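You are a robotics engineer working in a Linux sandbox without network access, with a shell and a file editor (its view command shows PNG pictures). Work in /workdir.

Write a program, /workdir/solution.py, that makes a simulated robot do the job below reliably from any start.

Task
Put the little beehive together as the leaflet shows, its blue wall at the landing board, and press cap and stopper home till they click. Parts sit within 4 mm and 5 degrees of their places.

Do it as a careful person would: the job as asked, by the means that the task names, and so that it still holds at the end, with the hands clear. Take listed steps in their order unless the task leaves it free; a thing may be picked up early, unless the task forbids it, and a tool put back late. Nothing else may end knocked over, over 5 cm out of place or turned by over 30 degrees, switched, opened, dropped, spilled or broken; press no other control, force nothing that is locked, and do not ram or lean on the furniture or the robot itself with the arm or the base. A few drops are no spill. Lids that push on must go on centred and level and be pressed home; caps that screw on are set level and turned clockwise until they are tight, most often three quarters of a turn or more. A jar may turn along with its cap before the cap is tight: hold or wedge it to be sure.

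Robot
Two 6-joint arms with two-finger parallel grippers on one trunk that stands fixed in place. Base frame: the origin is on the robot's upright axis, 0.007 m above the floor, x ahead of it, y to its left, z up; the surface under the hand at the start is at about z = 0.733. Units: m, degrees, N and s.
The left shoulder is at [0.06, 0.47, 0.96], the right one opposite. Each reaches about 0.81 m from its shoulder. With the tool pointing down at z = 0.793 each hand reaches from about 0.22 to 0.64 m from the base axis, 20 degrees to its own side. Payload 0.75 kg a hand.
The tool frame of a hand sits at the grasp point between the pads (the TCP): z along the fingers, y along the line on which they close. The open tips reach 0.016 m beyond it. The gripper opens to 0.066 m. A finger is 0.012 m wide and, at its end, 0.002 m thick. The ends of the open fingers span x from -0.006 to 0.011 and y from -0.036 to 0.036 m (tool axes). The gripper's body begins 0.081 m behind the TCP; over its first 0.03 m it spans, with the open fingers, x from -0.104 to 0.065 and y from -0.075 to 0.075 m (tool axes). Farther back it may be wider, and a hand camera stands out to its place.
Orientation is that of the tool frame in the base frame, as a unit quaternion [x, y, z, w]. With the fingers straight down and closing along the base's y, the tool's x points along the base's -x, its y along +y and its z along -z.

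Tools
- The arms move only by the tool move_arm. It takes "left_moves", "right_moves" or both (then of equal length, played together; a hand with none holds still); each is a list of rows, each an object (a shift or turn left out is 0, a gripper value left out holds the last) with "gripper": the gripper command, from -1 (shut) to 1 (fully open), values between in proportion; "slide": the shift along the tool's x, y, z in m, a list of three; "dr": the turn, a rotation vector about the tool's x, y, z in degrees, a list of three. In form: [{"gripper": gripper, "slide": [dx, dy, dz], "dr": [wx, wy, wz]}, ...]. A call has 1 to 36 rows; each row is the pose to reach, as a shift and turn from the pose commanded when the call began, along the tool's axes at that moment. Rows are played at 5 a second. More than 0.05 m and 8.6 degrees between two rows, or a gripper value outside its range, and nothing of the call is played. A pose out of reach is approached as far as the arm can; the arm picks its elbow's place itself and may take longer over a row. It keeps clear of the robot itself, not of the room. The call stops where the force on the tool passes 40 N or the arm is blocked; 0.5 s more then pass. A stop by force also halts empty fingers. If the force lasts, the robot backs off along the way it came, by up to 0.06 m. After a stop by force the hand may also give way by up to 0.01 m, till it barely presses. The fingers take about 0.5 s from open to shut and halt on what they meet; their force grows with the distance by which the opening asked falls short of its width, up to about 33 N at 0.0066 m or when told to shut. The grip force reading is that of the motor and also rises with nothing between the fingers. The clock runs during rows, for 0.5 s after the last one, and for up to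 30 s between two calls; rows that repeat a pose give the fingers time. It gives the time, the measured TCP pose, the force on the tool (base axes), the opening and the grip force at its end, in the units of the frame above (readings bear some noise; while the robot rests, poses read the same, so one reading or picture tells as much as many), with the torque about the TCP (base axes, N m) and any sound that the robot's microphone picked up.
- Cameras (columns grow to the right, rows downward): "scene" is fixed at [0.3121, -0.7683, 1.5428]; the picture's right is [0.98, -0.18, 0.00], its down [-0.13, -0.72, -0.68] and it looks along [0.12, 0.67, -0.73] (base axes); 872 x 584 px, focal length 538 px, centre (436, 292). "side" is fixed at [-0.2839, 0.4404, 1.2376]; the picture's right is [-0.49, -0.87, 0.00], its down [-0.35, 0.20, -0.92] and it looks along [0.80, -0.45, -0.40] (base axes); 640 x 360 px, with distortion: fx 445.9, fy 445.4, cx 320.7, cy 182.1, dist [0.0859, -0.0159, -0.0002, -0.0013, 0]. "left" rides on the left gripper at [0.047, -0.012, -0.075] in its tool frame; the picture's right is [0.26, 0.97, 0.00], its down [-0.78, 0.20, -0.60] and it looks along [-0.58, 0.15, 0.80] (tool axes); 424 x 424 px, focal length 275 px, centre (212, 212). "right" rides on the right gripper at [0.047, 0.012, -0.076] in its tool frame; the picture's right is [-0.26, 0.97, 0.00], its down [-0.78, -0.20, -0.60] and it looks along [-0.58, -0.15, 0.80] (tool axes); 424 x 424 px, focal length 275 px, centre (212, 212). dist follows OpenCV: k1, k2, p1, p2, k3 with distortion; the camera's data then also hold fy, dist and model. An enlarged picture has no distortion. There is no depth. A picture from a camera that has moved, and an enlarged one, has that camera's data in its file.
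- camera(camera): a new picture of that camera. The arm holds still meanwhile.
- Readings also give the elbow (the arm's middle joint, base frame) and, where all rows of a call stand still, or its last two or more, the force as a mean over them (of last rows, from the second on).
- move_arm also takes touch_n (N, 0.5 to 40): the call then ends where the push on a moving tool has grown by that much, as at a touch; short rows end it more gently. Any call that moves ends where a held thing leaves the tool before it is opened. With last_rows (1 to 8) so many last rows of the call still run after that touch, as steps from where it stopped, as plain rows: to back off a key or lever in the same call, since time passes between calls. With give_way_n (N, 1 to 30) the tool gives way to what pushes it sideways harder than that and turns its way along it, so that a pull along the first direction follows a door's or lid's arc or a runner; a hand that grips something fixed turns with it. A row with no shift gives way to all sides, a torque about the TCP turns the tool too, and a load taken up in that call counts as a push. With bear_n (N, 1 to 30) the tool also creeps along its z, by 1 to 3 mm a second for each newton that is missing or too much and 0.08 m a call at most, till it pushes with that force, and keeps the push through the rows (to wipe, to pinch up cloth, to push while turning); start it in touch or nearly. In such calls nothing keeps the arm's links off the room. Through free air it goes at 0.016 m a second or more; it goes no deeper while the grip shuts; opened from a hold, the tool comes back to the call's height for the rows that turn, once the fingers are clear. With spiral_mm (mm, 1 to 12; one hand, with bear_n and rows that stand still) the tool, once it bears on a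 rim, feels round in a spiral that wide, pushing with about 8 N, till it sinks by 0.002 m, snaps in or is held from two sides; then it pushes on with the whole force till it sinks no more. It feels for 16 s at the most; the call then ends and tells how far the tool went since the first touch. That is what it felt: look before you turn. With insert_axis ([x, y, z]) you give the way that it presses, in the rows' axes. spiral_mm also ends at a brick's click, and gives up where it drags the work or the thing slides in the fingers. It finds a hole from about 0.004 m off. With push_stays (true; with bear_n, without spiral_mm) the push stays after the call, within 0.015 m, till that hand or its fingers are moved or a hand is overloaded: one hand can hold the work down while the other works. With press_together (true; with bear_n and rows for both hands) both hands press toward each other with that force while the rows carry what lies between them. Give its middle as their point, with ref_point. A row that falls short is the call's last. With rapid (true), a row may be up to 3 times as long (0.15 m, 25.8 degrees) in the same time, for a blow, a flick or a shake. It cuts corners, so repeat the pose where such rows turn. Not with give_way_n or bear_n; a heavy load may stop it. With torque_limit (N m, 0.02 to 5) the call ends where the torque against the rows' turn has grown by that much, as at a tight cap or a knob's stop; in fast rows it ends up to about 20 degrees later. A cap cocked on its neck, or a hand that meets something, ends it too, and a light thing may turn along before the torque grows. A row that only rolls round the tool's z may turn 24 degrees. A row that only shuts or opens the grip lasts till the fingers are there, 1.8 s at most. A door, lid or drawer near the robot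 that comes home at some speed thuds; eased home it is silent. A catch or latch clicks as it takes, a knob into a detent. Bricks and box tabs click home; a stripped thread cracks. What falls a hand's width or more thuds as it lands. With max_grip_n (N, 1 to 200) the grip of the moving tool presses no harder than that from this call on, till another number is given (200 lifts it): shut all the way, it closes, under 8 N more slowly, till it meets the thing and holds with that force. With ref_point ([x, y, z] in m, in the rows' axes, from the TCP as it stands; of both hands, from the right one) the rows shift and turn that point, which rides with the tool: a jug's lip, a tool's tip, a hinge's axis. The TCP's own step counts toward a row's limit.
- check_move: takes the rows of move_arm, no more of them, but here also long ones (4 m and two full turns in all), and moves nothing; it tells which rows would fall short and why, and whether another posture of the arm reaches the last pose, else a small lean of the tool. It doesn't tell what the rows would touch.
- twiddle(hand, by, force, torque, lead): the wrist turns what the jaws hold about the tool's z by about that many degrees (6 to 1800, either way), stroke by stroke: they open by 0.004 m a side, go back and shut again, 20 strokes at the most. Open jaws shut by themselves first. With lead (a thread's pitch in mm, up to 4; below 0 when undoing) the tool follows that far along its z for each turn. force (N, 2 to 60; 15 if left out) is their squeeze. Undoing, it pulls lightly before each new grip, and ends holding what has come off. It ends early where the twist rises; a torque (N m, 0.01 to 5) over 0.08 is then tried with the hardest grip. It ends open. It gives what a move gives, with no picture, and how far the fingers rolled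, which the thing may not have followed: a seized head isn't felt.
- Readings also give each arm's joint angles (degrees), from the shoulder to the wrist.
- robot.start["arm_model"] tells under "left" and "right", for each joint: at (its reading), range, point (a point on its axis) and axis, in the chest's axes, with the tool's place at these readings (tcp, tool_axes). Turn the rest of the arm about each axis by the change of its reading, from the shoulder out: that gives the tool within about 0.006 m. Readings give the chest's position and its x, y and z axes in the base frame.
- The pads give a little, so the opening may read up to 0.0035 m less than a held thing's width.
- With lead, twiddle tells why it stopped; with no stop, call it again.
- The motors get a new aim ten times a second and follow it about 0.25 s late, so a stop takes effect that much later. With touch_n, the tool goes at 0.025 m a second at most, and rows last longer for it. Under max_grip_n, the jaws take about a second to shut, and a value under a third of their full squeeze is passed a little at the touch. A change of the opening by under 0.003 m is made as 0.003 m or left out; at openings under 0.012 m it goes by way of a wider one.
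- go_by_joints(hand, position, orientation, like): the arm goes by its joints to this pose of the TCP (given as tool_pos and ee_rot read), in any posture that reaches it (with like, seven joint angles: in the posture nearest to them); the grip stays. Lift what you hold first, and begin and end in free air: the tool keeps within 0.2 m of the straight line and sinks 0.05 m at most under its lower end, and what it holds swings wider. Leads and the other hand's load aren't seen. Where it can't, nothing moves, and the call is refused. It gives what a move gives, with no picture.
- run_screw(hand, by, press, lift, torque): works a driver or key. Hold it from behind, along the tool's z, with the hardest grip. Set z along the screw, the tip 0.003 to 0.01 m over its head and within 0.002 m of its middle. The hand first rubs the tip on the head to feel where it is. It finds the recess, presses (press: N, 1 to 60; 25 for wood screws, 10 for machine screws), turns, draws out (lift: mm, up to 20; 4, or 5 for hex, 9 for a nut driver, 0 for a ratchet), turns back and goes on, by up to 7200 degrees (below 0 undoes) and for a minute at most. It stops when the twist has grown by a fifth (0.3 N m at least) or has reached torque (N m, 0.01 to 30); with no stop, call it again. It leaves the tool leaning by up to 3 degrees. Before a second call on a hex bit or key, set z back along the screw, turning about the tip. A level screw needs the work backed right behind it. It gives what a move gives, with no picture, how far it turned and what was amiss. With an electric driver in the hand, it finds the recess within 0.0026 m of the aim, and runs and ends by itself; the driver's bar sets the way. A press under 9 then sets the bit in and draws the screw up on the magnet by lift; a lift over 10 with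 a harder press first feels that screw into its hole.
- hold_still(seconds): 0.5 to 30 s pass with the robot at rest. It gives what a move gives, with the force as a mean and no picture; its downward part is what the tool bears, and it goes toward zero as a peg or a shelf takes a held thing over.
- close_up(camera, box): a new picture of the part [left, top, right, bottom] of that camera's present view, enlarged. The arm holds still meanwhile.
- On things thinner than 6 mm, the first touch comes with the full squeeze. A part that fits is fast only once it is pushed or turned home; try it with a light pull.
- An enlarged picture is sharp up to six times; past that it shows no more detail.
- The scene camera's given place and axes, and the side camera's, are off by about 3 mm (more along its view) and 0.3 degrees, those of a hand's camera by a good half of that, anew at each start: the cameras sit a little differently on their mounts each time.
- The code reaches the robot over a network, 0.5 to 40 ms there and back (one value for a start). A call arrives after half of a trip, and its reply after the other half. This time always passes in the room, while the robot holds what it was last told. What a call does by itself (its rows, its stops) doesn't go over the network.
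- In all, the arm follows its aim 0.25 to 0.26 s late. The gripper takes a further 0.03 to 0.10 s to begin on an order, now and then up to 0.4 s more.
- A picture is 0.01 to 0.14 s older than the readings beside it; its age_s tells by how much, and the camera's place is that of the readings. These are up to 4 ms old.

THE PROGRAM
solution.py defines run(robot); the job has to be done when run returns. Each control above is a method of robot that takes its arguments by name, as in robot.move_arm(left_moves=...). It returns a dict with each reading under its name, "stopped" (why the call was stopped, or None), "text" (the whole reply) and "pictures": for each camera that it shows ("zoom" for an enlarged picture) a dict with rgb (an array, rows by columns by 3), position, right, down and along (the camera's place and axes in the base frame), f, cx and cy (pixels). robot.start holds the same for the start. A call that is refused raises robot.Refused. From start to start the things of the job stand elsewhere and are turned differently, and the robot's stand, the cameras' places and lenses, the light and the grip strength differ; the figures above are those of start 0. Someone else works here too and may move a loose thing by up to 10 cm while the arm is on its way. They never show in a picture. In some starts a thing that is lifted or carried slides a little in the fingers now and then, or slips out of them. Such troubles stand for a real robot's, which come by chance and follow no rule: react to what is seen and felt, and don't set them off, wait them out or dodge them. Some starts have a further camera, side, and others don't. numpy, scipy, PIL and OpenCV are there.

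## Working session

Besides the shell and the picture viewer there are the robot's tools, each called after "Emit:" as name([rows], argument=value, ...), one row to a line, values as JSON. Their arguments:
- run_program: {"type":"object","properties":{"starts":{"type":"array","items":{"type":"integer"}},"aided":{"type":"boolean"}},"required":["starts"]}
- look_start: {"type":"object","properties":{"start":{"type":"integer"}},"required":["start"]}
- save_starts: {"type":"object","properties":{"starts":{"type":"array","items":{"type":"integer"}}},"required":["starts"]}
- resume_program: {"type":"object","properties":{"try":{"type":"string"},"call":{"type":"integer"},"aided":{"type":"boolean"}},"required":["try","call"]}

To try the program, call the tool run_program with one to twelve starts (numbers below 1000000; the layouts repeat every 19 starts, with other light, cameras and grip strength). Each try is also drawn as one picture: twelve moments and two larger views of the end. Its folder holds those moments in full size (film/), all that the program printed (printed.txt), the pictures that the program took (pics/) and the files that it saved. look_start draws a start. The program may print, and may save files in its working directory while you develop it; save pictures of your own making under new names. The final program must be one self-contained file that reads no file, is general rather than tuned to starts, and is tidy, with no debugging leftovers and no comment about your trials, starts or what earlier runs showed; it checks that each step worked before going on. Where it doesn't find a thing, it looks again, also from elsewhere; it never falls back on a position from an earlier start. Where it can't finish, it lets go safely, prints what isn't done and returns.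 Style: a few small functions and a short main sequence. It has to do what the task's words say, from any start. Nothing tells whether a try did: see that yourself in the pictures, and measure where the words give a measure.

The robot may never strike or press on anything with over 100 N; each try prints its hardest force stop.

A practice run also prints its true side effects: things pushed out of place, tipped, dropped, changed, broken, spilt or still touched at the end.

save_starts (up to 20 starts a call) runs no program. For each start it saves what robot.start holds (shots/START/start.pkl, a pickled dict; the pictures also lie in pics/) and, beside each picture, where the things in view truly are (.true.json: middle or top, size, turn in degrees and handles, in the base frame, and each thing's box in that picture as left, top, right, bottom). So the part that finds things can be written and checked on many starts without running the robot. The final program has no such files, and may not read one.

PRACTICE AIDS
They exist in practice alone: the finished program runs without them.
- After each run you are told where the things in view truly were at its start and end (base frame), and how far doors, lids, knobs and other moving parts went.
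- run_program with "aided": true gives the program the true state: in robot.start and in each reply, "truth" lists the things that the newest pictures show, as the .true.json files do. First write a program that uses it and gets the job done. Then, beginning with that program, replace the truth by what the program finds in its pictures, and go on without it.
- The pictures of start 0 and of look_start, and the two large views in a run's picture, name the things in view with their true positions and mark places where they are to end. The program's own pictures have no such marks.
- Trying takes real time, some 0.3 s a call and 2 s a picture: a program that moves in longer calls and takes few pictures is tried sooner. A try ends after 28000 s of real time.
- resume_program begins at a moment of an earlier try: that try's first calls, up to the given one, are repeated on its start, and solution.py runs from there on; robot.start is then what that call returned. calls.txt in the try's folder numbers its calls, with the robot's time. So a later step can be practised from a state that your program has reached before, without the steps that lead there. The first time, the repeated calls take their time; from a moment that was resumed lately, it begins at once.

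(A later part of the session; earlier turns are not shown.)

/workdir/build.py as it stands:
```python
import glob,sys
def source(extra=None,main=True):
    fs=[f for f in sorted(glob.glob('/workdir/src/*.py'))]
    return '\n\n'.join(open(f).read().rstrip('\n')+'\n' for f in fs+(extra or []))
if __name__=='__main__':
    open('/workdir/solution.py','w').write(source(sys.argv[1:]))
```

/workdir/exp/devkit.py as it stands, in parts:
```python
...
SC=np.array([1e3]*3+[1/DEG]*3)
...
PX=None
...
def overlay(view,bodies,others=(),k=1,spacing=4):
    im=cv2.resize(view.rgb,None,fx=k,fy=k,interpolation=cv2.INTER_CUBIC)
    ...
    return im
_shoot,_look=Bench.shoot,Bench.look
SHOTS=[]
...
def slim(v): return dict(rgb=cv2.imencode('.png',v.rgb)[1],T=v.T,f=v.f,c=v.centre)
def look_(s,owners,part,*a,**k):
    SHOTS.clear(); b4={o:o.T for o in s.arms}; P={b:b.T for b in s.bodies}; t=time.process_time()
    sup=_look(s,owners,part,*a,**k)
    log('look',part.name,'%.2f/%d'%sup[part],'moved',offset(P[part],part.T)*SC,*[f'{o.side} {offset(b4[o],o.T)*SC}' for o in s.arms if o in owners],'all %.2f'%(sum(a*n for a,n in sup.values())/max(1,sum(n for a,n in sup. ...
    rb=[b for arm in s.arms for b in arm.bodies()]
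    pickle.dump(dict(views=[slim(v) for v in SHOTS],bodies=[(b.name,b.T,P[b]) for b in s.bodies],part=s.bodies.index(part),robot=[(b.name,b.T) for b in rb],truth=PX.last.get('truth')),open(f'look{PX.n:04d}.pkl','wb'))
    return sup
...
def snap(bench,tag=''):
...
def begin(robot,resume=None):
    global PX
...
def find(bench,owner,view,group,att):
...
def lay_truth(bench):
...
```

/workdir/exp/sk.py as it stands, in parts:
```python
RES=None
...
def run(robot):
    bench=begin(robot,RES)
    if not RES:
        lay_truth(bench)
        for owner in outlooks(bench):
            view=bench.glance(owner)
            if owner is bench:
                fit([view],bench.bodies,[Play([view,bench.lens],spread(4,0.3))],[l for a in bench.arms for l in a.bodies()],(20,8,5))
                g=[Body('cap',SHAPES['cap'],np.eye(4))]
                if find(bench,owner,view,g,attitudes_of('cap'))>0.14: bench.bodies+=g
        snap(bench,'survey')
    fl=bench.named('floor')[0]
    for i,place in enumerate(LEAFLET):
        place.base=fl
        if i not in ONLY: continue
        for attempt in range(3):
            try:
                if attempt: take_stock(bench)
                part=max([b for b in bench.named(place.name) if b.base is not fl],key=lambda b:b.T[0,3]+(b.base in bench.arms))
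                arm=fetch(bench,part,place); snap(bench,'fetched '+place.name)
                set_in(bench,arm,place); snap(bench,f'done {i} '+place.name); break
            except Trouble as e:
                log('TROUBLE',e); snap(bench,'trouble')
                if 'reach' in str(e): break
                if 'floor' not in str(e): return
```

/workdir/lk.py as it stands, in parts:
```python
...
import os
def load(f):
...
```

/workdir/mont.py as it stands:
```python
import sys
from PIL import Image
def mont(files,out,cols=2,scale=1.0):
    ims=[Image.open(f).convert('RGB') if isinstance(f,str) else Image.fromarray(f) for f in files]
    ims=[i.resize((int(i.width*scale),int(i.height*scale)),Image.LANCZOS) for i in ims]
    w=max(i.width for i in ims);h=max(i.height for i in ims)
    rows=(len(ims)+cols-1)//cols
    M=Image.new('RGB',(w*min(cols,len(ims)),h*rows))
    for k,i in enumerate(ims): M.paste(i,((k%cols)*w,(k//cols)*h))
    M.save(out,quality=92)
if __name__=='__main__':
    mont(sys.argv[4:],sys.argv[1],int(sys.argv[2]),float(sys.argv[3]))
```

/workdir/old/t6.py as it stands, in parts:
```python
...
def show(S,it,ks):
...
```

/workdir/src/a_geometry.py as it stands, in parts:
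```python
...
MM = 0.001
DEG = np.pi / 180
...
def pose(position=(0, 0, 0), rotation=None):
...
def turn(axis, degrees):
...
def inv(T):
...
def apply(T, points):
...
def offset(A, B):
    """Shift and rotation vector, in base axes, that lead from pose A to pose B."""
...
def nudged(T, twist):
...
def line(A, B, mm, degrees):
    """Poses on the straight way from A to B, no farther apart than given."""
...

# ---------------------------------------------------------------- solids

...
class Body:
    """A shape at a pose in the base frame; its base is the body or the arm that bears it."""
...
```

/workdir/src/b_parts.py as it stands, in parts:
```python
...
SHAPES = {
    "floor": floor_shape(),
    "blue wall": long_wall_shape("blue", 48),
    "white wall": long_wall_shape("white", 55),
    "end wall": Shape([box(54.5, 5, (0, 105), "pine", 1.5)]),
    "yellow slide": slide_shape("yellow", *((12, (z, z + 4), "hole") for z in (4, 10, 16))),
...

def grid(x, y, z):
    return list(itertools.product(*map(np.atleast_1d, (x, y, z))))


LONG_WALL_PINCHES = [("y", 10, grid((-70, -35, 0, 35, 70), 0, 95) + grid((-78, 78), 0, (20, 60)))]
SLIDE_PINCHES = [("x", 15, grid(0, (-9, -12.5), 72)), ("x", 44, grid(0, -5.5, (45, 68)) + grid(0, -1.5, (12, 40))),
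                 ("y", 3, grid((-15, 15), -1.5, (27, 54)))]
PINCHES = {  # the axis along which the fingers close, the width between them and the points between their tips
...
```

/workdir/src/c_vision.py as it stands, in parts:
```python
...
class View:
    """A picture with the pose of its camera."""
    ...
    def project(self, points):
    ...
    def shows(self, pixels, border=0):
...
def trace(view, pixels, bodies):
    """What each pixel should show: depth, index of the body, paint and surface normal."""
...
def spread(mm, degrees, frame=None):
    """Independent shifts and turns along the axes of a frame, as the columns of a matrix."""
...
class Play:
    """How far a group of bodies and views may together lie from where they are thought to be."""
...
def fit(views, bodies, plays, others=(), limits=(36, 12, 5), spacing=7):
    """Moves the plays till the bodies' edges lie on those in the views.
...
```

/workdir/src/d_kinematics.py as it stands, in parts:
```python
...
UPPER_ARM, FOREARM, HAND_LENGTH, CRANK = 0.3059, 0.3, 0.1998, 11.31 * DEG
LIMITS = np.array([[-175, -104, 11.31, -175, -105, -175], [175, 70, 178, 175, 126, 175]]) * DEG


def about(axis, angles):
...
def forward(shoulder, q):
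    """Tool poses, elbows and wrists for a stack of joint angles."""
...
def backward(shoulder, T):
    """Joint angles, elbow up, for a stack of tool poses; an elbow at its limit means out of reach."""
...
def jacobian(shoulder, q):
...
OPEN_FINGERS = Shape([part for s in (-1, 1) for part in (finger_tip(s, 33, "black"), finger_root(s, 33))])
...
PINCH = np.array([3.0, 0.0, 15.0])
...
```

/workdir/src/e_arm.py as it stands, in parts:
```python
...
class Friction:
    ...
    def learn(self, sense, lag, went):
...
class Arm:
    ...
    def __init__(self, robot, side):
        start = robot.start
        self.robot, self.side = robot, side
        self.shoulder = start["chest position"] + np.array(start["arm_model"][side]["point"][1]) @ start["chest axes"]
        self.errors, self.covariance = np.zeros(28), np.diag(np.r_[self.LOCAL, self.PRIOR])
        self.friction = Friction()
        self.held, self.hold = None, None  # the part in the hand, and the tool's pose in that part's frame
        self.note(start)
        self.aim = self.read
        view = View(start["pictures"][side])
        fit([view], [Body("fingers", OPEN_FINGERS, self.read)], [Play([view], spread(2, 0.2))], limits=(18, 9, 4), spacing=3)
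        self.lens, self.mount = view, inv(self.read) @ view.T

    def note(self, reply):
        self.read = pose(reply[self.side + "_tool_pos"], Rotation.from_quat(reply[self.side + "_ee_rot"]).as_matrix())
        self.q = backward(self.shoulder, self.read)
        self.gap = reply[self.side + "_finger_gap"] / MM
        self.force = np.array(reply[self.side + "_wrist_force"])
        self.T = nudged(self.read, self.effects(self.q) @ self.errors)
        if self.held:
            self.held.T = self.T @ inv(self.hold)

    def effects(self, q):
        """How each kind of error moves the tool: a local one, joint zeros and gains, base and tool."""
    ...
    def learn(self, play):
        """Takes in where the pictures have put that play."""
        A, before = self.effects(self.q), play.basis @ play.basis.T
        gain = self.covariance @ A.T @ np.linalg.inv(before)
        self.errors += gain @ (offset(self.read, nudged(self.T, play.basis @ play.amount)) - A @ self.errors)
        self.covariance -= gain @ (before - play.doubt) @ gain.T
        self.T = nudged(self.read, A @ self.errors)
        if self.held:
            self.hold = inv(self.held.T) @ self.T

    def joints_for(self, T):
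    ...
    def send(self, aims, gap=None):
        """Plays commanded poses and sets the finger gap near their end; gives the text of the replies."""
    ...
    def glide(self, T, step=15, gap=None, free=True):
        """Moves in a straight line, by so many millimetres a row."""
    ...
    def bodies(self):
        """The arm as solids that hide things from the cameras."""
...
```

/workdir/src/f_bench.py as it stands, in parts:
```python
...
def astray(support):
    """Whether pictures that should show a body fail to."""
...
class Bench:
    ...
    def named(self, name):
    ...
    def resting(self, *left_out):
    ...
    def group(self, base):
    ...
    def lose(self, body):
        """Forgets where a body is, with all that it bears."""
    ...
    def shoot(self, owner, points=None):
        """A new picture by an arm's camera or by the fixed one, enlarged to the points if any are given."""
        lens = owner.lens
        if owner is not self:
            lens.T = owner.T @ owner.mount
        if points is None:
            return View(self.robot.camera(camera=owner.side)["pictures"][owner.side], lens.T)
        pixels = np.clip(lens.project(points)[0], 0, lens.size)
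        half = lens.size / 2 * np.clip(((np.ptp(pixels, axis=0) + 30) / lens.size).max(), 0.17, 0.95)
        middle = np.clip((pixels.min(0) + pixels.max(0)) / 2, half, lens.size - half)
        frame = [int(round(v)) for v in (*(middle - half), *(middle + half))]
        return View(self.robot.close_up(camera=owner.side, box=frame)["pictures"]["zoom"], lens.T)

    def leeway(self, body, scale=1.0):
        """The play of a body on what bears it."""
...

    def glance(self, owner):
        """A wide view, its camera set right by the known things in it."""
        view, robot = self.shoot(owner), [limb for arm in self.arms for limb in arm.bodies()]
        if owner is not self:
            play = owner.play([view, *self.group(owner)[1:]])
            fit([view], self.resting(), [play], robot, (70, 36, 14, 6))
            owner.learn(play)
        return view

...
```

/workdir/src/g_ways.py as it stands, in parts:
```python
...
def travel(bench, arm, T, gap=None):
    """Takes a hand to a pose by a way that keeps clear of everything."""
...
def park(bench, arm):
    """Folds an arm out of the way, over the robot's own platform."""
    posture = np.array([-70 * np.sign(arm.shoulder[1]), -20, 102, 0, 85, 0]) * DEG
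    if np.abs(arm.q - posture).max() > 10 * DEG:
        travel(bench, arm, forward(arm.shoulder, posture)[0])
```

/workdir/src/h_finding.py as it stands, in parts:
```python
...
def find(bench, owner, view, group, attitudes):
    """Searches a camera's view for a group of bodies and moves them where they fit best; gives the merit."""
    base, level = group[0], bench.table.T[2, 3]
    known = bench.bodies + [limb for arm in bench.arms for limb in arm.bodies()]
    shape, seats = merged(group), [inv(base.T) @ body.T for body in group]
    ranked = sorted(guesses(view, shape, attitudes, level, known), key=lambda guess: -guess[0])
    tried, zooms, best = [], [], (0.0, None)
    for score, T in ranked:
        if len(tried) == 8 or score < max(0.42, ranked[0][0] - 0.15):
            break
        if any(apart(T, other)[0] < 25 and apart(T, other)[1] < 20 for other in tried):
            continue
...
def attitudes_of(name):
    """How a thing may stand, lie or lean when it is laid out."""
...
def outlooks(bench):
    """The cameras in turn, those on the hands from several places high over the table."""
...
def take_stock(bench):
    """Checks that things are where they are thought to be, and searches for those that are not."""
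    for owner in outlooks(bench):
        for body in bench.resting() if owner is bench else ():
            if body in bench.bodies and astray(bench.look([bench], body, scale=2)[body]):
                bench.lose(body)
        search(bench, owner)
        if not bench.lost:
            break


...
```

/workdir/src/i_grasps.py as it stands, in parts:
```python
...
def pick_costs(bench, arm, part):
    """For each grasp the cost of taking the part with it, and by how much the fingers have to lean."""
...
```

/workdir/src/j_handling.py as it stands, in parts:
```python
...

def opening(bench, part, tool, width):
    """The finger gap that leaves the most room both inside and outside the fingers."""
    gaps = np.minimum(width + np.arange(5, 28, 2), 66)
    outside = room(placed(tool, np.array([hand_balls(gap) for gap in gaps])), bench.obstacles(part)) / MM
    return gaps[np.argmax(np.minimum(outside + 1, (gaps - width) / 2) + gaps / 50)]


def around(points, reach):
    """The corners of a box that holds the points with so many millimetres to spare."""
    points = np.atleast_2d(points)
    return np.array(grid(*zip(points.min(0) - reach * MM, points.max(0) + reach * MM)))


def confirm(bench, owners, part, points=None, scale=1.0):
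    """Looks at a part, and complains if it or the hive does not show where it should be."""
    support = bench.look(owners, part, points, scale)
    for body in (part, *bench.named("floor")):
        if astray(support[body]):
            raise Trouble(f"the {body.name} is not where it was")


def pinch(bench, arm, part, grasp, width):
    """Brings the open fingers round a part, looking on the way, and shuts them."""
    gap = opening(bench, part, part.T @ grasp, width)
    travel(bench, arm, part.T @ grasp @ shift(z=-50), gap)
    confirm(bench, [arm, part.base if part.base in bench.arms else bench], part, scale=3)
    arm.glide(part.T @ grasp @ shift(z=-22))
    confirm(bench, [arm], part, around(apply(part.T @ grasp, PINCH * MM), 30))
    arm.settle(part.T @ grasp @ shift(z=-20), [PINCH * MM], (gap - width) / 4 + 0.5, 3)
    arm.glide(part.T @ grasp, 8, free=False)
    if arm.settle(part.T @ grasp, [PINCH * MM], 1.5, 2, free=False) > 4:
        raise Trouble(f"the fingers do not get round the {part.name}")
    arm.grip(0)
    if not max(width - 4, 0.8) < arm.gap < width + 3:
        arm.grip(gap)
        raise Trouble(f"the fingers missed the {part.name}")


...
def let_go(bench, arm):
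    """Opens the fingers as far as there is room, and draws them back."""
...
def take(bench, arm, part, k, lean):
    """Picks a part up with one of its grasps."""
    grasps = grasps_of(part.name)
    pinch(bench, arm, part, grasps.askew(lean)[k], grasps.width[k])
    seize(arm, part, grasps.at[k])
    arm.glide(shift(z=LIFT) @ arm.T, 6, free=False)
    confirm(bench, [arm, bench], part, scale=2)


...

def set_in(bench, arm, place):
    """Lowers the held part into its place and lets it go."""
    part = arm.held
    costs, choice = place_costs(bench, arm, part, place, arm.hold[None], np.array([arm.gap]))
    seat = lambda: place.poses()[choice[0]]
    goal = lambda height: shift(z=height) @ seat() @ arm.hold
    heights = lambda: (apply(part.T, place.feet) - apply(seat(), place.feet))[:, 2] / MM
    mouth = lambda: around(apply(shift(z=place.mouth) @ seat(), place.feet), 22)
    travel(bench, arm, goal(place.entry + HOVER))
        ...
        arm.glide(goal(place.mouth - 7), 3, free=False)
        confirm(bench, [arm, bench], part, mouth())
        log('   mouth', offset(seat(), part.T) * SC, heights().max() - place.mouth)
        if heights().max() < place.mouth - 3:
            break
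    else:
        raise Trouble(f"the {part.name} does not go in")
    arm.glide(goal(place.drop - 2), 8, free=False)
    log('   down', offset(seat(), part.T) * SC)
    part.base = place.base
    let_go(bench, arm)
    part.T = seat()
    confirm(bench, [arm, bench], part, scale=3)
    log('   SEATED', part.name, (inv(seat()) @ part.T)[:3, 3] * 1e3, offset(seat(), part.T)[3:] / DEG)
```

```bash
cd /workdir && sed -n 1,45p exp/fric.py | cut -c1-220
```

```text
import pickle
SH={'left':np.array([0.06,0.47,0.96]),'right':np.array([0.06,-0.47,0.96])}
def rd(r,h): return pose(r[h+'_tool_pos'],Rotation.from_quat(r[h+'_ee_rot']).as_matrix())
def run(robot):
    s=robot.start; TT=s['truth']; log=[]; pics=[]
    tz=TT[0]['foot_top_z'][0]; h='right'; aim=rd(s,h); sc=View(s['pictures']['scene'])
    def go(T,tag,n=1,g=None,**kw):
        nonlocal aim
        qa,qb=backward(SH[h],aim),backward(SH[h],T)
        while True:
            P=forward(SH[h],np.linspace(qa,qb,n+1))[0]
            if all(a<45 and b<8 for a,b in map(apart,P[:-1],P[1:])): break
            n+=1
        P=P[1:]
        for k in range(0,n,36):
            rows=[inv(aim)@p for p in P[k:k+36]]
            r=robot.move_arm(**{h+'_moves':[{'slide':D[:3,3].tolist(),'dr':(rotvec(D[:3,:3])/DEG).tolist(),**({} if g is None else {'gripper':g})} for D in rows]},**kw)
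            aim=P[k:k+36][-1]
        r.pop('truth',0); log.append((tag,aim,r))
        return r
    def hold(t,tag):
        r=robot.hold_still(seconds=t); r.pop('truth',0); log.append((tag,aim,r)); return r
    p=np.array([0.48,-0.25,0.92]); d=unit(p-sc.T[:3,3]); z=unit(np.array([0.3,0,-1.0])-d*(d@[0.3,0,-1.0])); R=np.c_[np.cross(d,z),d,z]
    for a,g in ((0,1),(90,1),(45,1),(-45,1),(-90,1),(-90,-0.5),(90,-0.5),(90,-1)):
        r=go(pose(p,R)@turn('z',a),'pic',g=g); r=hold(1,'pic')
        o=[rd(r,h),r[h+'_finger_gap'],robot.camera(camera=h)['pictures'][h]]
        for back,w in ((0.1,110),(0.035,50)):
            u,v=sc.project(p-back*z)[0]; v=max(v,w+1); o.append(robot.close_up(camera='scene',box=[int(u-w*1.49),int(v-w),int(u+w*1.49),int(v+w)])['pictures']['zoom'])
        pics.append(o)
    T0=pose([0.55,-0.25,0.96])@turn('z',20)@turn('y',155); q0=backward(SH[h],T0)
    go(T0,'arr',n=8)
    for t in (0.5,0.5,1,2,4,8): hold(t,'creep')
    for k in list(range(1,13))+list(range(11,-13,-1))+list(range(-11,9)):
        go(forward(SH[h],q0+k*0.15*DEG)[0],'stair')
    for t in (0.5,1,4): hold(t,'creep2')
    T1=pose([0.5,-0.27,tz+0.06])@turn('y',180)
    go(T1,'pre',n=12)
    for kw in (dict(touch_n=4),dict()):
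        r=go(aim@shift(z=60 if kw else 110),'touch',n=12,**kw); print(r['stopped'],r[h+'_tool_pos'],r[h+'_wrist_force'],[k for k in r if not k.startswith(('left','right','chest'))])
        for k in range(5): r=go(aim@shift(z=-10),'back',n=2); print(r[h+'_tool_pos'],r[h+'_wrist_force'],end='')
    pickle.dump((TT,log,pics),open('log.pkl','wb'))
```

```bash
cd /workdir && python3 - <<'EOF'
from dev import *
TT,log,pics=pickle.load(open('runs/007_start4/log.pkl','rb')); sh=np.array([0.06,-0.47,0.96])
for tag,aim,r in log:
    if tag in('touch','back','pre'):
        T=pose(r['right_tool_pos'],Rotation.from_quat(r['right_ee_rot']).as_matrix()); q=backward(sh,T)
        print(tag,r['stopped'] and 'S',r['right_wrist_force'],'lag',(q-backward(sh,aim))/DEG,'tau',jacobian(sh,q).T@np.r_[r['right_wrist_force'],r['right_ft_torque']])
EOF
```

```text
pre None [-6.0, -1.8, 1.0] lag [ 0.23 -0.33  0.23  0.88 -0.23 -0.6 ] tau [ 0.46  0.41  1.87  0.08  1.1  -0.02]
touch S [-1.2, 0.9, 4.3] lag [ 0.11 -1.91  0.08  1.05  1.97 -0.66] tau [ 0.65 -2.01 -0.8   0.21  0.07 -0.01]
back None [2.7, 0.5, -4.8] lag [ 0.16 -0.68 -0.03  0.99  1.87 -0.57] tau [-0.31  1.53 -0.14 -0.13 -0.76 -0.02]
back None [4.8, 1.7, -5.0] lag [ 0.15 -0.77 -0.12  1.04  1.89 -0.6 ] tau [-0.24  1.24 -0.91 -0.09 -1.17  0.01]
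back None [2.7, 0.6, -4.4] lag [ 0.13 -0.65 -0.1   1.01  2.02 -0.58] tau [-0.26  1.41 -0.16 -0.11 -0.74 -0.02]
back None [0.7, 0.3, -5.2] lag [ 0.09 -0.58 -0.13  1.11  2.18 -0.65] tau [-0.    2.15  0.76 -0.02 -0.38 -0.01]
back None [0.3, -1.2, -5.0] lag [ 0.12 -0.58 -0.01  1.1   2.06 -0.6 ] tau [-0.58  2.2   1.07 -0.24 -0.21 -0.  ]
touch S [3.4, 1.0, 1.3] lag [ 0.22 -9.74  1.6   1.25  8.07 -0.55] tau [-0.32 -1.28 -1.56  0.03 -0.61  0.06]
back None [8.3, 4.5, -6.1] lag [ 0.18 -8.44  1.21  1.14  7.83 -0.52] tau [ 0.2   0.79 -2.38  0.15 -2.06  0.08]
back None [7.6, 3.2, -4.6] lag [ 0.17 -8.24  0.66  1.18  8.29 -0.54] tau [-0.16  0.38 -2.24  0.01 -1.84  0.01]
back None [6.4, 3.4, -4.7] lag [ 0.2  -7.97  0.18  1.09  8.65 -0.44] tau [ 0.11  0.71 -1.78  0.18 -1.64  0.07]
back None [5.7, 2.7, -4.7] lag [ 0.17 -7.77 -0.04  1.08  8.66 -0.56] tau [-0.    0.95 -1.37  0.07 -1.44  0.02]
back None [4.5, 3.1, -4.6] lag [ 0.15 -7.56 -0.4   1.    8.97 -0.4 ] tau [ 0.4   1.1  -1.03  0.22 -1.28  0.04]
```

```bash
cd /workdir && python3 - <<'EOF'
s=open('src/j_handling.py').read()
s=s.replace('''    log('   down', offset(seat(), part.T) * SC)
''','''    log('   down', offset(seat(), part.T) * SC)
    if part.name in ("stopper", "cap"):
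        press_home(arm)
''')
s=s.replace('''def set_in(''','''def press_home(arm):
    """Pushes straight down, ever harder, till there is a click."""
    rest, clicked = arm.aim, False
    ordered = backward(arm.shoulder, rest)
    J = jacobian(arm.shoulder, arm.q)
    torque = -(J[:3] + np.cross(J[3:].T, arm.T[:3, :3] @ PINCH * MM).T)[2]
    for newtons in range(5, 40, 5):
        text = arm.send(np.array(line(arm.aim, forward(arm.shoulder, ordered + newtons * torque / STIFFNESS)[0], 6, 2)))
        log('press', newtons, arm.force, arm.T[:3, 3] * 1e3, 'lag', (arm.q - backward(arm.shoulder, arm.aim)) / DEG, 'tau', J.T @ np.r_[arm.force, PX.last[arm.side + '_ft_torque']] * 10)
        if clicked := "click" in text:
            break
    arm.send(np.array(line(arm.aim, rest, 15, 4)))
    return clicked


def set_in(''')
open('src/j_handling.py','w').write(s)
s=open('src/d_kinematics.py').read()
s=s.replace('''175]]) * DEG
''','''175]]) * DEG
STIFFNESS = np.array([80, 150, 130, 25, 40, 15])  # N m per radian
''',1)
open('src/d_kinematics.py','w').write(s)
EOF
sed -i "s#^RES=.*#RES='/workdir/runs/017_start9/snap0784.pkl'#; s/^ONLY=.*/ONLY=range(14,17)/" exp/sk.py; python3 build.py exp/devkit.py exp/sk.py
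```

```text
(no output)
```

Emit:
resume_program(try="017_start9", call=784, aided=true)

```text
start 9: the program ran to its end; ended at 808 s after 24 calls; force stops 1, the hardest at 42 N; side effects: mh crown is still touched; mh plug is still touched; picture: runs/018_start9/film.png
truly, at the start (base frame, m): hive floor middle [0.52, -0.213, 0.805], turned -109.0 degrees; blue front wall middle [0.621, 0.023, 0.796], turned -109.0 degrees; white back wall middle [0.669, 0.007, 0.796], turned -109.0 degrees; end wall middle [0.578, 0.038, 0.796], turned -109.0 degrees; end wall middle [0.538, 0.052, 0.796], turned -109.0 degrees; yellow entrance slide middle [0.381, -0.17, 0.74], turned -24.0 degrees; green vent slide middle [0.353, -0.349, 0.74], turned 48.0 degrees; comb frame middle [0.423, 0.198, 0.786], turned -101.0 degrees; comb frame middle [0.415, 0.155, 0.786], turned -101.0 degrees; comb frame middle [0.406, 0.112, 0.786], turned -101.0 degrees; comb frame middle [0.398, 0.069, 0.786], turned -101.0 degrees; black feeder middle [0.665, 0.212, 0.78], turned 108.0 degrees; sugar slab middle [0.38, -0.023, 0.781], turned -101.0 degrees; crown board middle [0.284, -0.443, 0.749], turned -102.0 degrees; queen cage middle [0.25, -0.168, 0.772], turned 6.0 degrees; hive roof middle [0.501, -0.495, 0.771], turned -100.0 degrees
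truly, at the end (base frame, m): hive floor middle [0.52, -0.213, 0.805], turned -110.0 degrees; blue front wall middle [0.473, -0.196, 0.82], turned -110.0 degrees; white back wall middle [0.592, -0.238, 0.82], turned 70.0 degrees; end wall middle [0.566, -0.122, 0.82], turned 160.0 degrees; end wall middle [0.499, -0.313, 0.82], turned 160.0 degrees; yellow entrance slide middle [0.459, -0.191, 0.807], turned -110.0 degrees; green vent slide middle [0.606, -0.242, 0.807], turned 70.0 degrees; comb frame middle [0.556, -0.15, 0.82], turned 71.0 degrees; comb frame middle [0.52, -0.249, 0.82], turned -109.0 degrees; comb frame middle [0.545, -0.184, 0.82], turned 71.0 degrees; comb frame middle [0.534, -0.217, 0.82], turned -109.0 degrees; black feeder middle [0.51, -0.284, 0.82], turned 70.0 degrees; sugar slab middle [0.509, -0.283, 0.819], turned -109.0 degrees; crown board middle [0.531, -0.217, 0.876], turned -110.0 degrees; queen cage middle [0.538, -0.201, 0.853], turned 51.0 degrees; hive roof middle [0.501, -0.495, 0.771], turned -100.0 degrees
```

```bash
cd /workdir; ./lg '018*' | cut -c1-190
```

```text
[784 605] SNAP fetched stopper call 784 clock 789.3
[784 605] SET_IN right stopper at [0.3 -0. 11.8] z [-0.3 -0. -1.] y [-0. 1. -0.]
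[788 611] look stopper 0.46/134 moved [-0.4 -1.9 -2.4 -4.8 0.4 1.1] right [-0.2 -0.3 -0.2 -0.1 -0.2 0.1] all 0.45 cpu 0.7
[792 614] look stopper 0.44/129 moved [-0.2 -0.1 -0.2 0.3 0.7 0.2] right [-0.1 -0. -0.1 0. -0.1 0.] all 0.43 cpu 0.6
[798 618] settle right 6 calls miss 0.96 [0.2 0.6 -0.4 -0.1 -0.1 -0.1]
[802 622] look stopper 0.44/122 moved [-0.2 0. -0.1 0. 0.4 0.2] right [-0.1 0. 0. 0. -0.1 0.] all 0.43 cpu 0.7
[802 622] mouth [-1. 0.1 0.7 0.1 0.4 0.3] -4.263061888246429
[803 625] down [-0.9 -0.1 -1.9 0.1 0. 0.3]
[804 627] press 5 [4. 2.3 12.6] [512.1 -289.8 887.9] lag [-0.1 -0.9 -1.4 0.9 0.4 -0.2] tau [3. -63.7 -47. 8.4 -6.5 0.2]
[805 629] move_arm ['heard: snap']
[805 629] press 10 [9.1 2.3 23.2] [511.9 -290. 886.3] lag [-0.1 -1.8 -1.6 1.5 0.1 -0.] tau [-5.8 -114.7 -86.5 11.4 -11.1 0.6]
[806 631] press 15 [1.4 0.9 26.6] [511.8 -290.1 886.1] lag [-0.1 -2.8 -2.1 2. 0. 0.1] tau [-0.2 -129.8 -77.2 16.1 0.2 1.5]
[807 633] press 20 [11.2 3.2 35.9] [511.5 -290.2 883.3] lag [0. -3.4 -2.7 2.3 0.1 0.4] tau [-7. -177.3 -127.3 20.6 -13.5 2.1]
[808 636] move_arm ['stops so far: 1, the hardest at 42 N', 'stopped in row 2 (right hand): the force on the tool passed its limit at 42 N (the readings are from after the stop); the command
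[808 636] TROUBLE the right arm stopped: stopped in row 2 (right hand): the force on the tool passed its limit at 42 N (the readings are from after the stop); the commanded pose is now the m
[808 636] SNAP trouble call 808 clock 808.2
```

```bash
cd /workdir
python3 - <<'EOF'
from lk import *
ims=[]
for run,n,k in (('017',773,1),('017',773,2),('017',776,1),('017',784,2),('018',792,1),('018',792,2)):
    V,B,R,d=load(glob.glob(f'runs/{run}*/look{n:04d}.pkl')[0]); v=V[k]; b=B[d['part']]
    px=v.project(b.middle)[0]; r=v.f*0.024/v.project(b.middle)[1]; K=200/r
    im=overlay(v,[b],R,k=K,spacing=2); c=(px*K).astype(int)+200
    ims.append(cv2.copyMakeBorder(im,200,200,200,200,0)[c[1]-200:c[1]+200,c[0]-200:c[0]+200])
os.remove('v/a.jpg'); mont(ims,'v/a.jpg',3,1)
EOF
```

```text
(no output)
```

View /workdir/v/a.jpg

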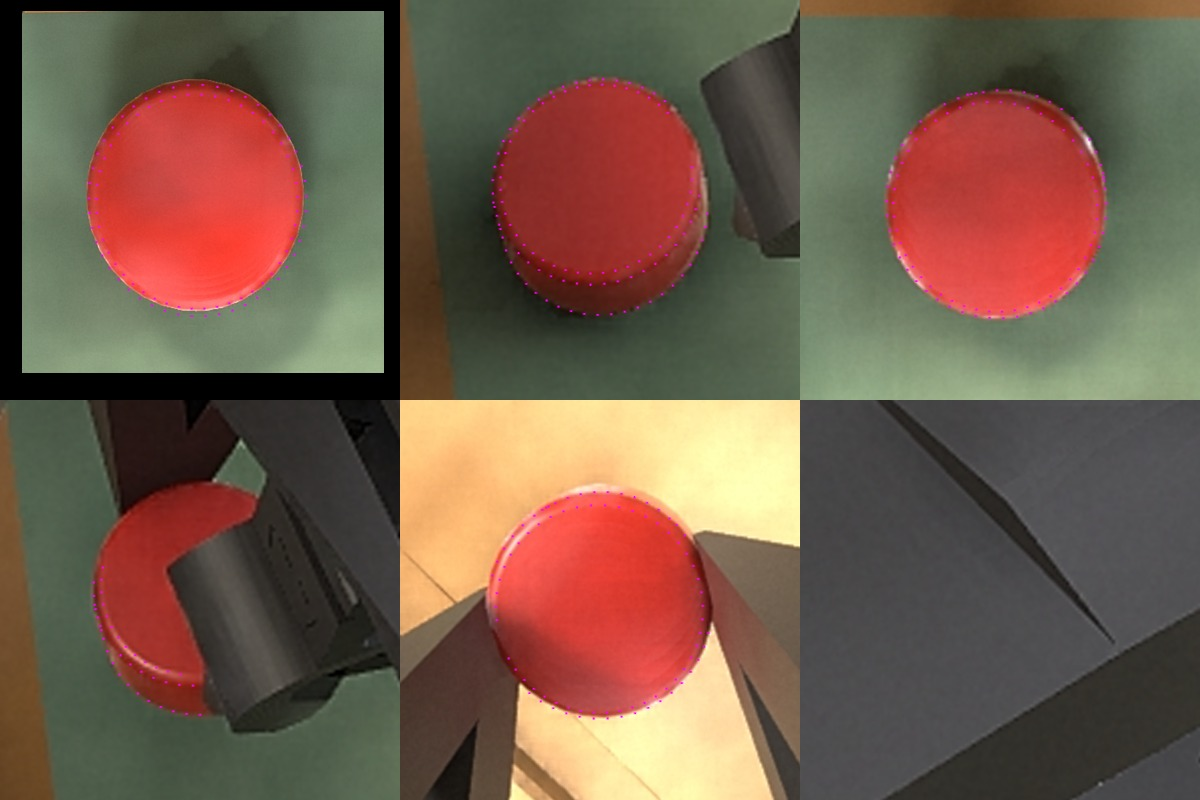

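```bash
cd /workdir && python3 - <<'EOF'
s=open('src/f_bench.py').read()
a=s.index('    def glance(self')
s=s[:a]+'''    def limbs(self):
        return [limb for arm in self.arms for limb in arm.bodies()]

    def glance(self, owner):
        """A wide view, its camera set right by the known things in it."""
        view = self.shoot(owner)
        if owner is not self:
            play = owner.play([view, *self.group(owner)[1:]])
            fit([view], self.resting(), [play], self.limbs(), (70, 36, 14, 6))
            owner.learn(play)
        return view

    def cameras_on(self, points):
        """The cameras that have a free sight of some of these points."""
        points = np.vstack([points, (points + points.mean(0)) / 2, points.mean(0)])
        for owner in (*self.arms, self):
            pixels, depth = owner.lens.project(points)
            if (owner.lens.shows(pixels) & (depth < trace(owner.lens, pixels, self.limbs())[0])).mean() > 0.15:
                yield owner

    def look(self, part, points=None, scale=1.0):
        """Sets hands and bodies right by new pictures, enlarged on the part or the points; gives their support."""
        points = apply(part.T, part.shape.corners) if points is None else points
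        limbs = {arm: arm.bodies() for arm in self.arms}
        robot = sum(limbs.values(), [])
        hidden = lambda shown: robot + [body for body in self.bodies if body not in shown]
        views, plays, still = [], {}, self.resting()
        for owner in self.cameras_on(points):
            new = [self.shoot(owner, points)]
            if owner is self:
                plays[owner] = Play(new, spread(2, 0.15), points.mean(0))
            else:
                new = [self.shoot(owner)] + new if owner.moved else new
                plays[owner] = owner.play(new + limbs[owner] + self.group(owner)[1:])
            fit(new[:1], still, [plays[owner]], hidden(still), (16, 6))
            views += new
        if not views:
            return {body: (0.0, 0) for body in self.bodies}
        grounds = {body: self.leeway(body) for body in still if not body.base and body is not part}
        fit(views, still, list(grounds.values()), hidden(still), (8,), 9)
        own = self.leeway(part, scale)
        fit(views, own.members, [own], hidden(own.members), (int(40 * scale), 30, 12))
        support = fit(views, self.bodies, [own, *plays.values(), *grounds.values()], robot, (8, 5))
        for arm in self.arms:
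            if arm in plays:
                arm.learn(plays[arm])
            if arm.held:
                arm.hold = inv(arm.held.T) @ arm.T
        return support
'''
s=s.replace('''        if owner is not self:
            lens.T = owner.T @ owner.mount
''','')
open('src/f_bench.py','w').write(s)
s=open('src/e_arm.py').read()
s=s.replace('''        self.note(start)
        self.aim = self.read
        view = View(start["pictures"][side])
        fit([view], [Body("fingers", OPEN_FINGERS, self.read)], [Play([view], spread(2, 0.2))], limits=(18, 9, 4), spacing=3)
        self.lens, self.mount = view, inv(self.read) @ view.T
''','''        self.note(start)
        self.aim = self.read
        view = View(start["pictures"][side])
        fit([view], [Body("fingers", OPEN_FINGERS, self.read)], [Play([view], spread(2, 0.2))], limits=(18, 9, 4), spacing=3)
        self.view, self.mount = view, inv(self.read) @ view.T

    @property
    def lens(self):
        self.view.T = self.T @ self.mount
        return self.view
''')
s=s.replace('''        self.T = nudged(self.read, self.effects(self.q) @ self.errors)
        if self.held:''','''        self.T, self.moved = nudged(self.read, self.effects(self.q) @ self.errors), True
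        if self.held:''')
s=s.replace('''        self.T = nudged(self.read, A @ self.errors)
        if self.held:
            self.hold = inv(self.held.T) @ self.T
''','''        self.T, self.moved = nudged(self.read, A @ self.errors), False
''')
open('src/e_arm.py','w').write(s)
s=open('src/h_finding.py').read()
s=s.replace("[limb for arm in bench.arms for limb in arm.bodies()]","bench.limbs()")
s=s.replace('''        for body in bench.resting() if owner is bench else ():
            if body in bench.bodies and astray(bench.look([bench], body, scale=2)[body]):
                bench.lose(body)
''','''        if owner is bench:
            support = bench.look(bench.resting()[0], around([body.middle for body in bench.resting()], 50))
            for body in bench.resting():
                if body in bench.bodies and support[body][0] < 0.2 and astray(bench.look(body, scale=3)[body]):
                    bench.lose(body)
''')
open('src/h_finding.py','w').write(s)
s=open('src/j_handling.py').read()
a=s.index('def around'); b=s.index('def confirm')
g=open('src/a_geometry.py').read()
g=g.replace('''# ---------------------------------------------------------------- solids''','''def grid(x, y, z):
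    return list(itertools.product(*map(np.atleast_1d, (x, y, z))))


'''+s[a:b]+'''# ---------------------------------------------------------------- solids''')
open('src/a_geometry.py','w').write(g)
p=open('src/b_parts.py').read(); p=p.replace('''

def grid(x, y, z):
    return list(itertools.product(*map(np.atleast_1d, (x, y, z))))


''',''); open('src/b_parts.py','w').write(p)
s=s[:a]+s[b:]
s=s.replace("confirm(bench, [arm, bench], ","confirm(bench, ").replace("confirm(bench, [arm], ","confirm(bench, ").replace("confirm(bench, [arm, part.base if part.base in bench.arms else bench], ","confirm(bench, ").replace("bench, owners, part","bench, part").replace("look(owners, ","look(")
a=s.index('def press_home'); b=s.index('def set_in')
s=s[:a]+'''def press_home(arm):
    """Pushes straight down, ever harder, till there is a click; tells whether there was one."""
    rest, ordered, J = arm.aim, backward(arm.shoulder, arm.aim), jacobian(arm.shoulder, arm.q)
    torque = -(J[:3] + np.cross(J[3:].T, arm.T[:3, :3] @ PINCH * MM).T)[2]
    for newtons in range(4, 36, 4):
        text = arm.send(np.array(line(arm.aim, forward(arm.shoulder, ordered + newtons * torque / STIFFNESS)[0], 4, 2)))
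        log('press', newtons, arm.force, arm.T[:3, 3] * 1e3)
        if (clicked := "snap" in text or "click" in text) or np.linalg.norm(arm.force) > 32:
            break
    arm.send(np.array(line(arm.aim, rest, 10, 4)))
    return clicked


'''+s[b:]
open('src/j_handling.py','w').write(s)
s=open('src/g_ways.py').read()
s=s.replace("[-70 * np.sign(arm.shoulder[1]), -20, 102, 0, 85, 0]","[-66 * np.sign(arm.shoulder[1]), -25, 115, 0, 72, 0]").replace("Folds an arm out of the way, over the robot's own platform.","Folds an arm out of the way, its camera facing the middle of the table.")
open('src/g_ways.py','w').write(s)
s=open('src/d_kinematics.py').read()
s=s.replace("[80, 150, 130, 25, 40, 15]","[150, 265, 230, 45, 50, 15]")
open('src/d_kinematics.py','w').write(s)
s=open('exp/devkit.py').read()
s=s.replace("def look_(s,owners,part","def look_(s,part").replace("_look(s,owners,part","_look(s,part").replace("for o in s.arms if o in owners]","for o in s.arms if np.abs(offset(b4[o],o.T)*SC).max()>0.5],len(SHOTS),'views'")
open('exp/devkit.py','w').write(s)
EOF
cat > exp/show.py <<'EOF'
def prepare(robot):
    bench=begin(robot); lay_truth(bench)
    for owner in outlooks(bench):
        view=bench.glance(owner)
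        if owner is bench:
            fit([view],bench.bodies,[Play([view,bench.lens],spread(4,0.3))],bench.limbs(),(20,8,5))
            for n in ('cap','stopper'):
                g=[Body(n,SHAPES[n],np.eye(4))]
                if not bench.named(n) and find(bench,owner,view,g,attitudes_of(n))>0.14: bench.bodies+=g
    snap(bench,'survey'); return bench
def run(robot):
    bench=prepare(robot); L,R=bench.arms
    for name in ('stopper','cap','cage','roof'):
        part=bench.named(name)[0]; home=part.T.copy(); c,lean=pick_costs(bench,R,part); k=c.argmin()
        take(bench,R,part,k,lean[k]); back=R.T
        spot=np.array([0.40,-0.12,1.05 if name=='roof' else 1.0])
        for tilt in (0,35) if name=='roof' else (0,60):
            travel(bench,R,pose(spot)@turn('z',110 if name!='roof' else 80)@turn('y',180-tilt)@turn('z',-40*(name!='roof')))
            travel(bench,L,pose([0.36,0.12 if name=='roof' else 0.05,0.95])@turn('z',-80)@turn('y',115))
            bench.look(part,around(apply(part.T,part.shape.corners),6),2)
        park(bench,L); travel(bench,R,back); R.glide(home@R.hold,6,free=False); part.base=None; let_go(bench,R); part.T=home
EOF
python3 build.py exp/devkit.py exp/show.py; python3 mock.py 9 | tail -5 | cut -c1-200
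```

```text
[137 2] SEIZE right gap 14.5
[142 2] look roof 0.50/200 moved [0. 0. 0. 0. 0. 0.] 4 views all 0.50 cpu 0.0
[147 2] look roof 0.50/200 moved [0. 0. 0. 0. 0. 0.] 3 views all 0.50 cpu 0.0
[154 2] look roof 0.50/200 moved [0. 0. 0. 0. 0. 0.] 5 views all 0.50 cpu 0.0
```

Emit:
run_program(starts=[9], aided=true)

```text
start 9: the program crashed; ended at 81 s after 65 calls; force stops 0; side effects: none; picture: runs/019_start9/film.png
truly, at the start (base frame, m): hive floor middle [0.52, -0.213, 0.805], turned -109.0 degrees; blue front wall middle [0.621, 0.023, 0.796], turned -109.0 degrees; white back wall middle [0.669, 0.007, 0.796], turned -109.0 degrees; end wall middle [0.578, 0.038, 0.796], turned -109.0 degrees; end wall middle [0.538, 0.052, 0.796], turned -109.0 degrees; yellow entrance slide middle [0.381, -0.17, 0.74], turned -24.0 degrees; green vent slide middle [0.353, -0.349, 0.74], turned 48.0 degrees; comb frame middle [0.423, 0.198, 0.786], turned -101.0 degrees; comb frame middle [0.415, 0.155, 0.786], turned -101.0 degrees; comb frame middle [0.406, 0.112, 0.786], turned -101.0 degrees; comb frame middle [0.398, 0.069, 0.786], turned -101.0 degrees; black feeder middle [0.665, 0.212, 0.78], turned 108.0 degrees; sugar slab middle [0.38, -0.023, 0.781], turned -101.0 degrees; crown board middle [0.284, -0.443, 0.749], turned -102.0 degrees; queen cage middle [0.25, -0.168, 0.772], turned 6.0 degrees; hive roof middle [0.501, -0.495, 0.771], turned -100.0 degrees
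truly, at the end (base frame, m): hive floor middle [0.52, -0.213, 0.805], turned -109.0 degrees; blue front wall middle [0.621, 0.023, 0.796], turned -109.0 degrees; white back wall middle [0.669, 0.007, 0.796], turned -109.0 degrees; end wall middle [0.578, 0.038, 0.796], turned -109.0 degrees; end wall middle [0.538, 0.052, 0.796], turned -109.0 degrees; yellow entrance slide middle [0.381, -0.17, 0.74], turned -24.0 degrees; green vent slide middle [0.353, -0.349, 0.74], turned 48.0 degrees; comb frame middle [0.423, 0.198, 0.786], turned -101.0 degrees; comb frame middle [0.415, 0.155, 0.786], turned -101.0 degrees; comb frame middle [0.406, 0.112, 0.786], turned -101.0 degrees; comb frame middle [0.398, 0.069, 0.786], turned -101.0 degrees; black feeder middle [0.665, 0.212, 0.78], turned 108.0 degrees; sugar slab middle [0.38, -0.023, 0.781], turned -101.0 degrees; crown board middle [0.284, -0.443, 0.749], turned -102.0 degrees; queen cage middle [0.25, -0.168, 0.772], turned 6.0 degrees; hive roof middle [0.501, -0.495, 0.771], turned -100.0 degrees
Traceback (most recent call last):
  File "solution.py", line 1588, in run
    take(bench,R,part,k,lean[k]); back=R.T
    ~~~~^^^^^^^^^^^^^^^^^^^^^^^^
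  File "solution.py", line 1381, in take
    pinch(bench, arm, part, grasps.askew(lean)[k], grasps.width[k])
    ~~~~~^^^^^^^^^^^^^^^^^^^^^^^^^^^^^^^^^^^^^^^^^^^^^^^^^^^^^^^^^^
  File "solution.py", line 1555, in g
    log(name.upper(),*fmt(*a,**k)); return f(*a,**k)
                                           ~^^^^^^^^
  File "solution.py", line 1353, in pinch
    confirm(bench, part, around(apply(part.T @ grasp, PINCH * MM), 30))
    ~~~~~~~^^^^^^^^^^^^^^^^^^^^^^^^^^^^^^^^^^^^^^^^^^^^^^^^^^^^^^^^^^^^
  File "solution.py", line 1344, in confirm
    raise Trouble(f"the {body.name} is not where it was")
<run_path>.Trouble: the cap is not where it was
```

```bash
cd /workdir; ./lg '019*' | grep -e look -e SEIZE -e move_arm | cut -c1-150
```

```text
[24 25] look stopper 0.45/270 moved [-0.3 -1. -0.4 0. 0. 0.7] left [-0.2 1.2 0. -0. 0.2 0.1] right [1.2 0.9 -0.6 0.1 0.1 -0.2] 5 views all 0.44 cpu 0.
[29 27] look stopper 0.43/234 moved [-0.1 -0.1 -0. 0. 0. 0.] 4 views all 0.46 cpu 0.3
[31 28] SEIZE right gap 23.4
[36 31] look stopper 0.47/194 moved [-0. 0. -0.5 -0.2 -0.3 0.] 4 views all 0.48 cpu 0.3
[43 42] look stopper 0.38/240 moved [1.9 -0.7 1. -0.1 -0.4 -0.] left [-0.7 0.9 -1.5 0.4 0.1 0.] right [1.4 -0.5 0.7 0.1 -0.4 -0.] 5 views all 0.42 cpu
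[49 47] look stopper 0.31/162 moved [0.6 1. 1.6 3.6 0. -2.3] 4 views all 0.34 cpu 0.3
[60 62] look cap 0.42/149 moved [0. 0.1 -0. 0. 0. -0.5] 4 views all 0.41 cpu 0.3
[65 65] look cap 0.00/145 moved [0. -0. -0. 0. 0. 0.] 4 views all 0.43 cpu 0.3
```

```bash
cd /workdir && K=0.7 python3 lk.py '019*' 43:13 49:1 60:2 65:123
```

```text
(no output)
```

View /workdir/v/a.jpg

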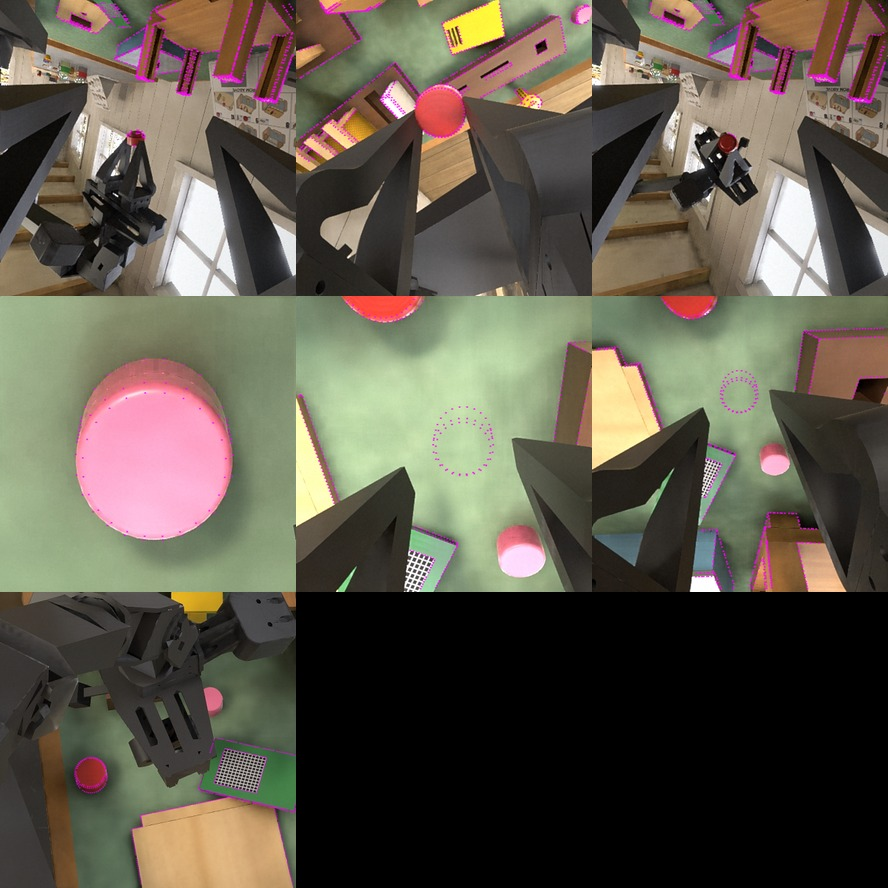

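```bash
cd /workdir
cat > zo.py <<'EOF'
"""python3 zo.py RUN radius_mm call:view ... : crops about the looked-at part"""
from lk import *
ims=[]
for a in sys.argv[3:]:
    n,k=a.split(':')
    V,B,R,d=load(glob.glob(f'runs/{sys.argv[1]}*/look{int(n):04d}.pkl')[0]); b=B[d['part']]
    for j in k:
        v=V[int(j)]; px=v.project(b.middle)[0]; r=v.f*float(sys.argv[2])*MM/v.project(b.middle)[1]; K=200/r
        im=overlay(v,B,R,k=K,spacing=2); c=(px*K).astype(int)+400
        ims.append(cv2.copyMakeBorder(im,400,400,400,400,0)[c[1]-200:c[1]+200,c[0]-200:c[0]+200])
os.remove('v/a.jpg'); mont(ims,'v/a.jpg',3,1)
EOF
python3 zo.py 019 18 43:04 49:0
```

```text
(no output)
```

View /workdir/v/a.jpg

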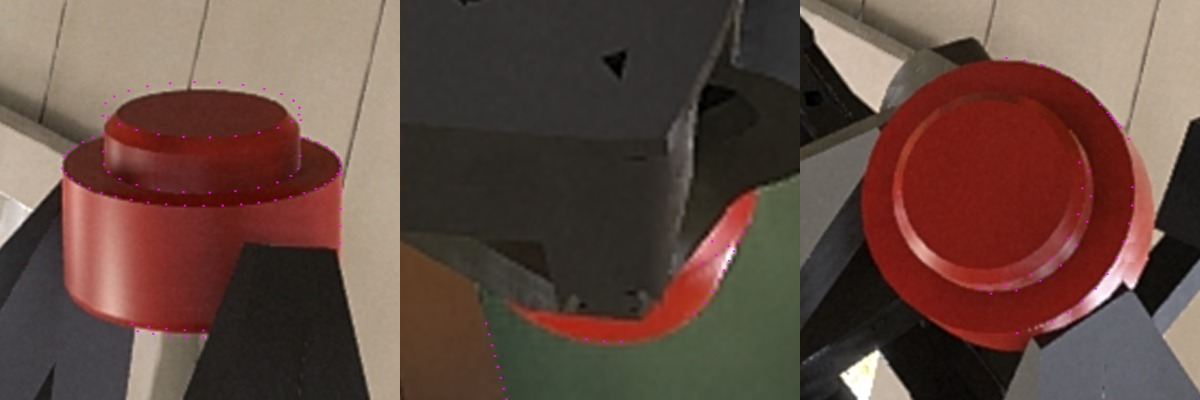

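```bash
cd /workdir && python3 - <<'EOF'
s=open('exp/show.py').read()
a=s.index('def run')
open('exp/devkit.py','a').write(s[:a])
s=s[a:].replace("('stopper','cap','cage','roof')","('cap','cage','roof')").replace('''        part=bench.named(name)[0]; home=part.T.copy(); c,lean=pick_costs(bench,R,part); k=c.argmin()
        take(bench,R,part,k,lean[k]); back=R.T
''','''        for i in range(3):
            try:
                part=bench.named(name)[0]; home=part.T.copy(); c,lean=pick_costs(bench,R,part); k=c.argmin()
                take(bench,R,part,k,lean[k]); back=R.T; break
            except Trouble as e: log('TROUBLE',e); take_stock(bench)
''')
open('exp/show.py','w').write(s)
s=open('exp/sk.py').read()
a=s.index("    bench=begin"); b=s.index("    fl=bench")
s=s[:a]+"    bench=begin(robot,RES) if RES else prepare(robot)\n"+s[b:]
open('exp/sk.py','w').write(s)
EOF
python3 build.py exp/devkit.py exp/show.py; python3 mock.py 9 | tail -2 | cut -c1-200
```

```text
[118 2] look roof 0.50/200 moved [0. 0. 0. 0. 0. 0.] 5 views all 0.50 cpu 0.0
```

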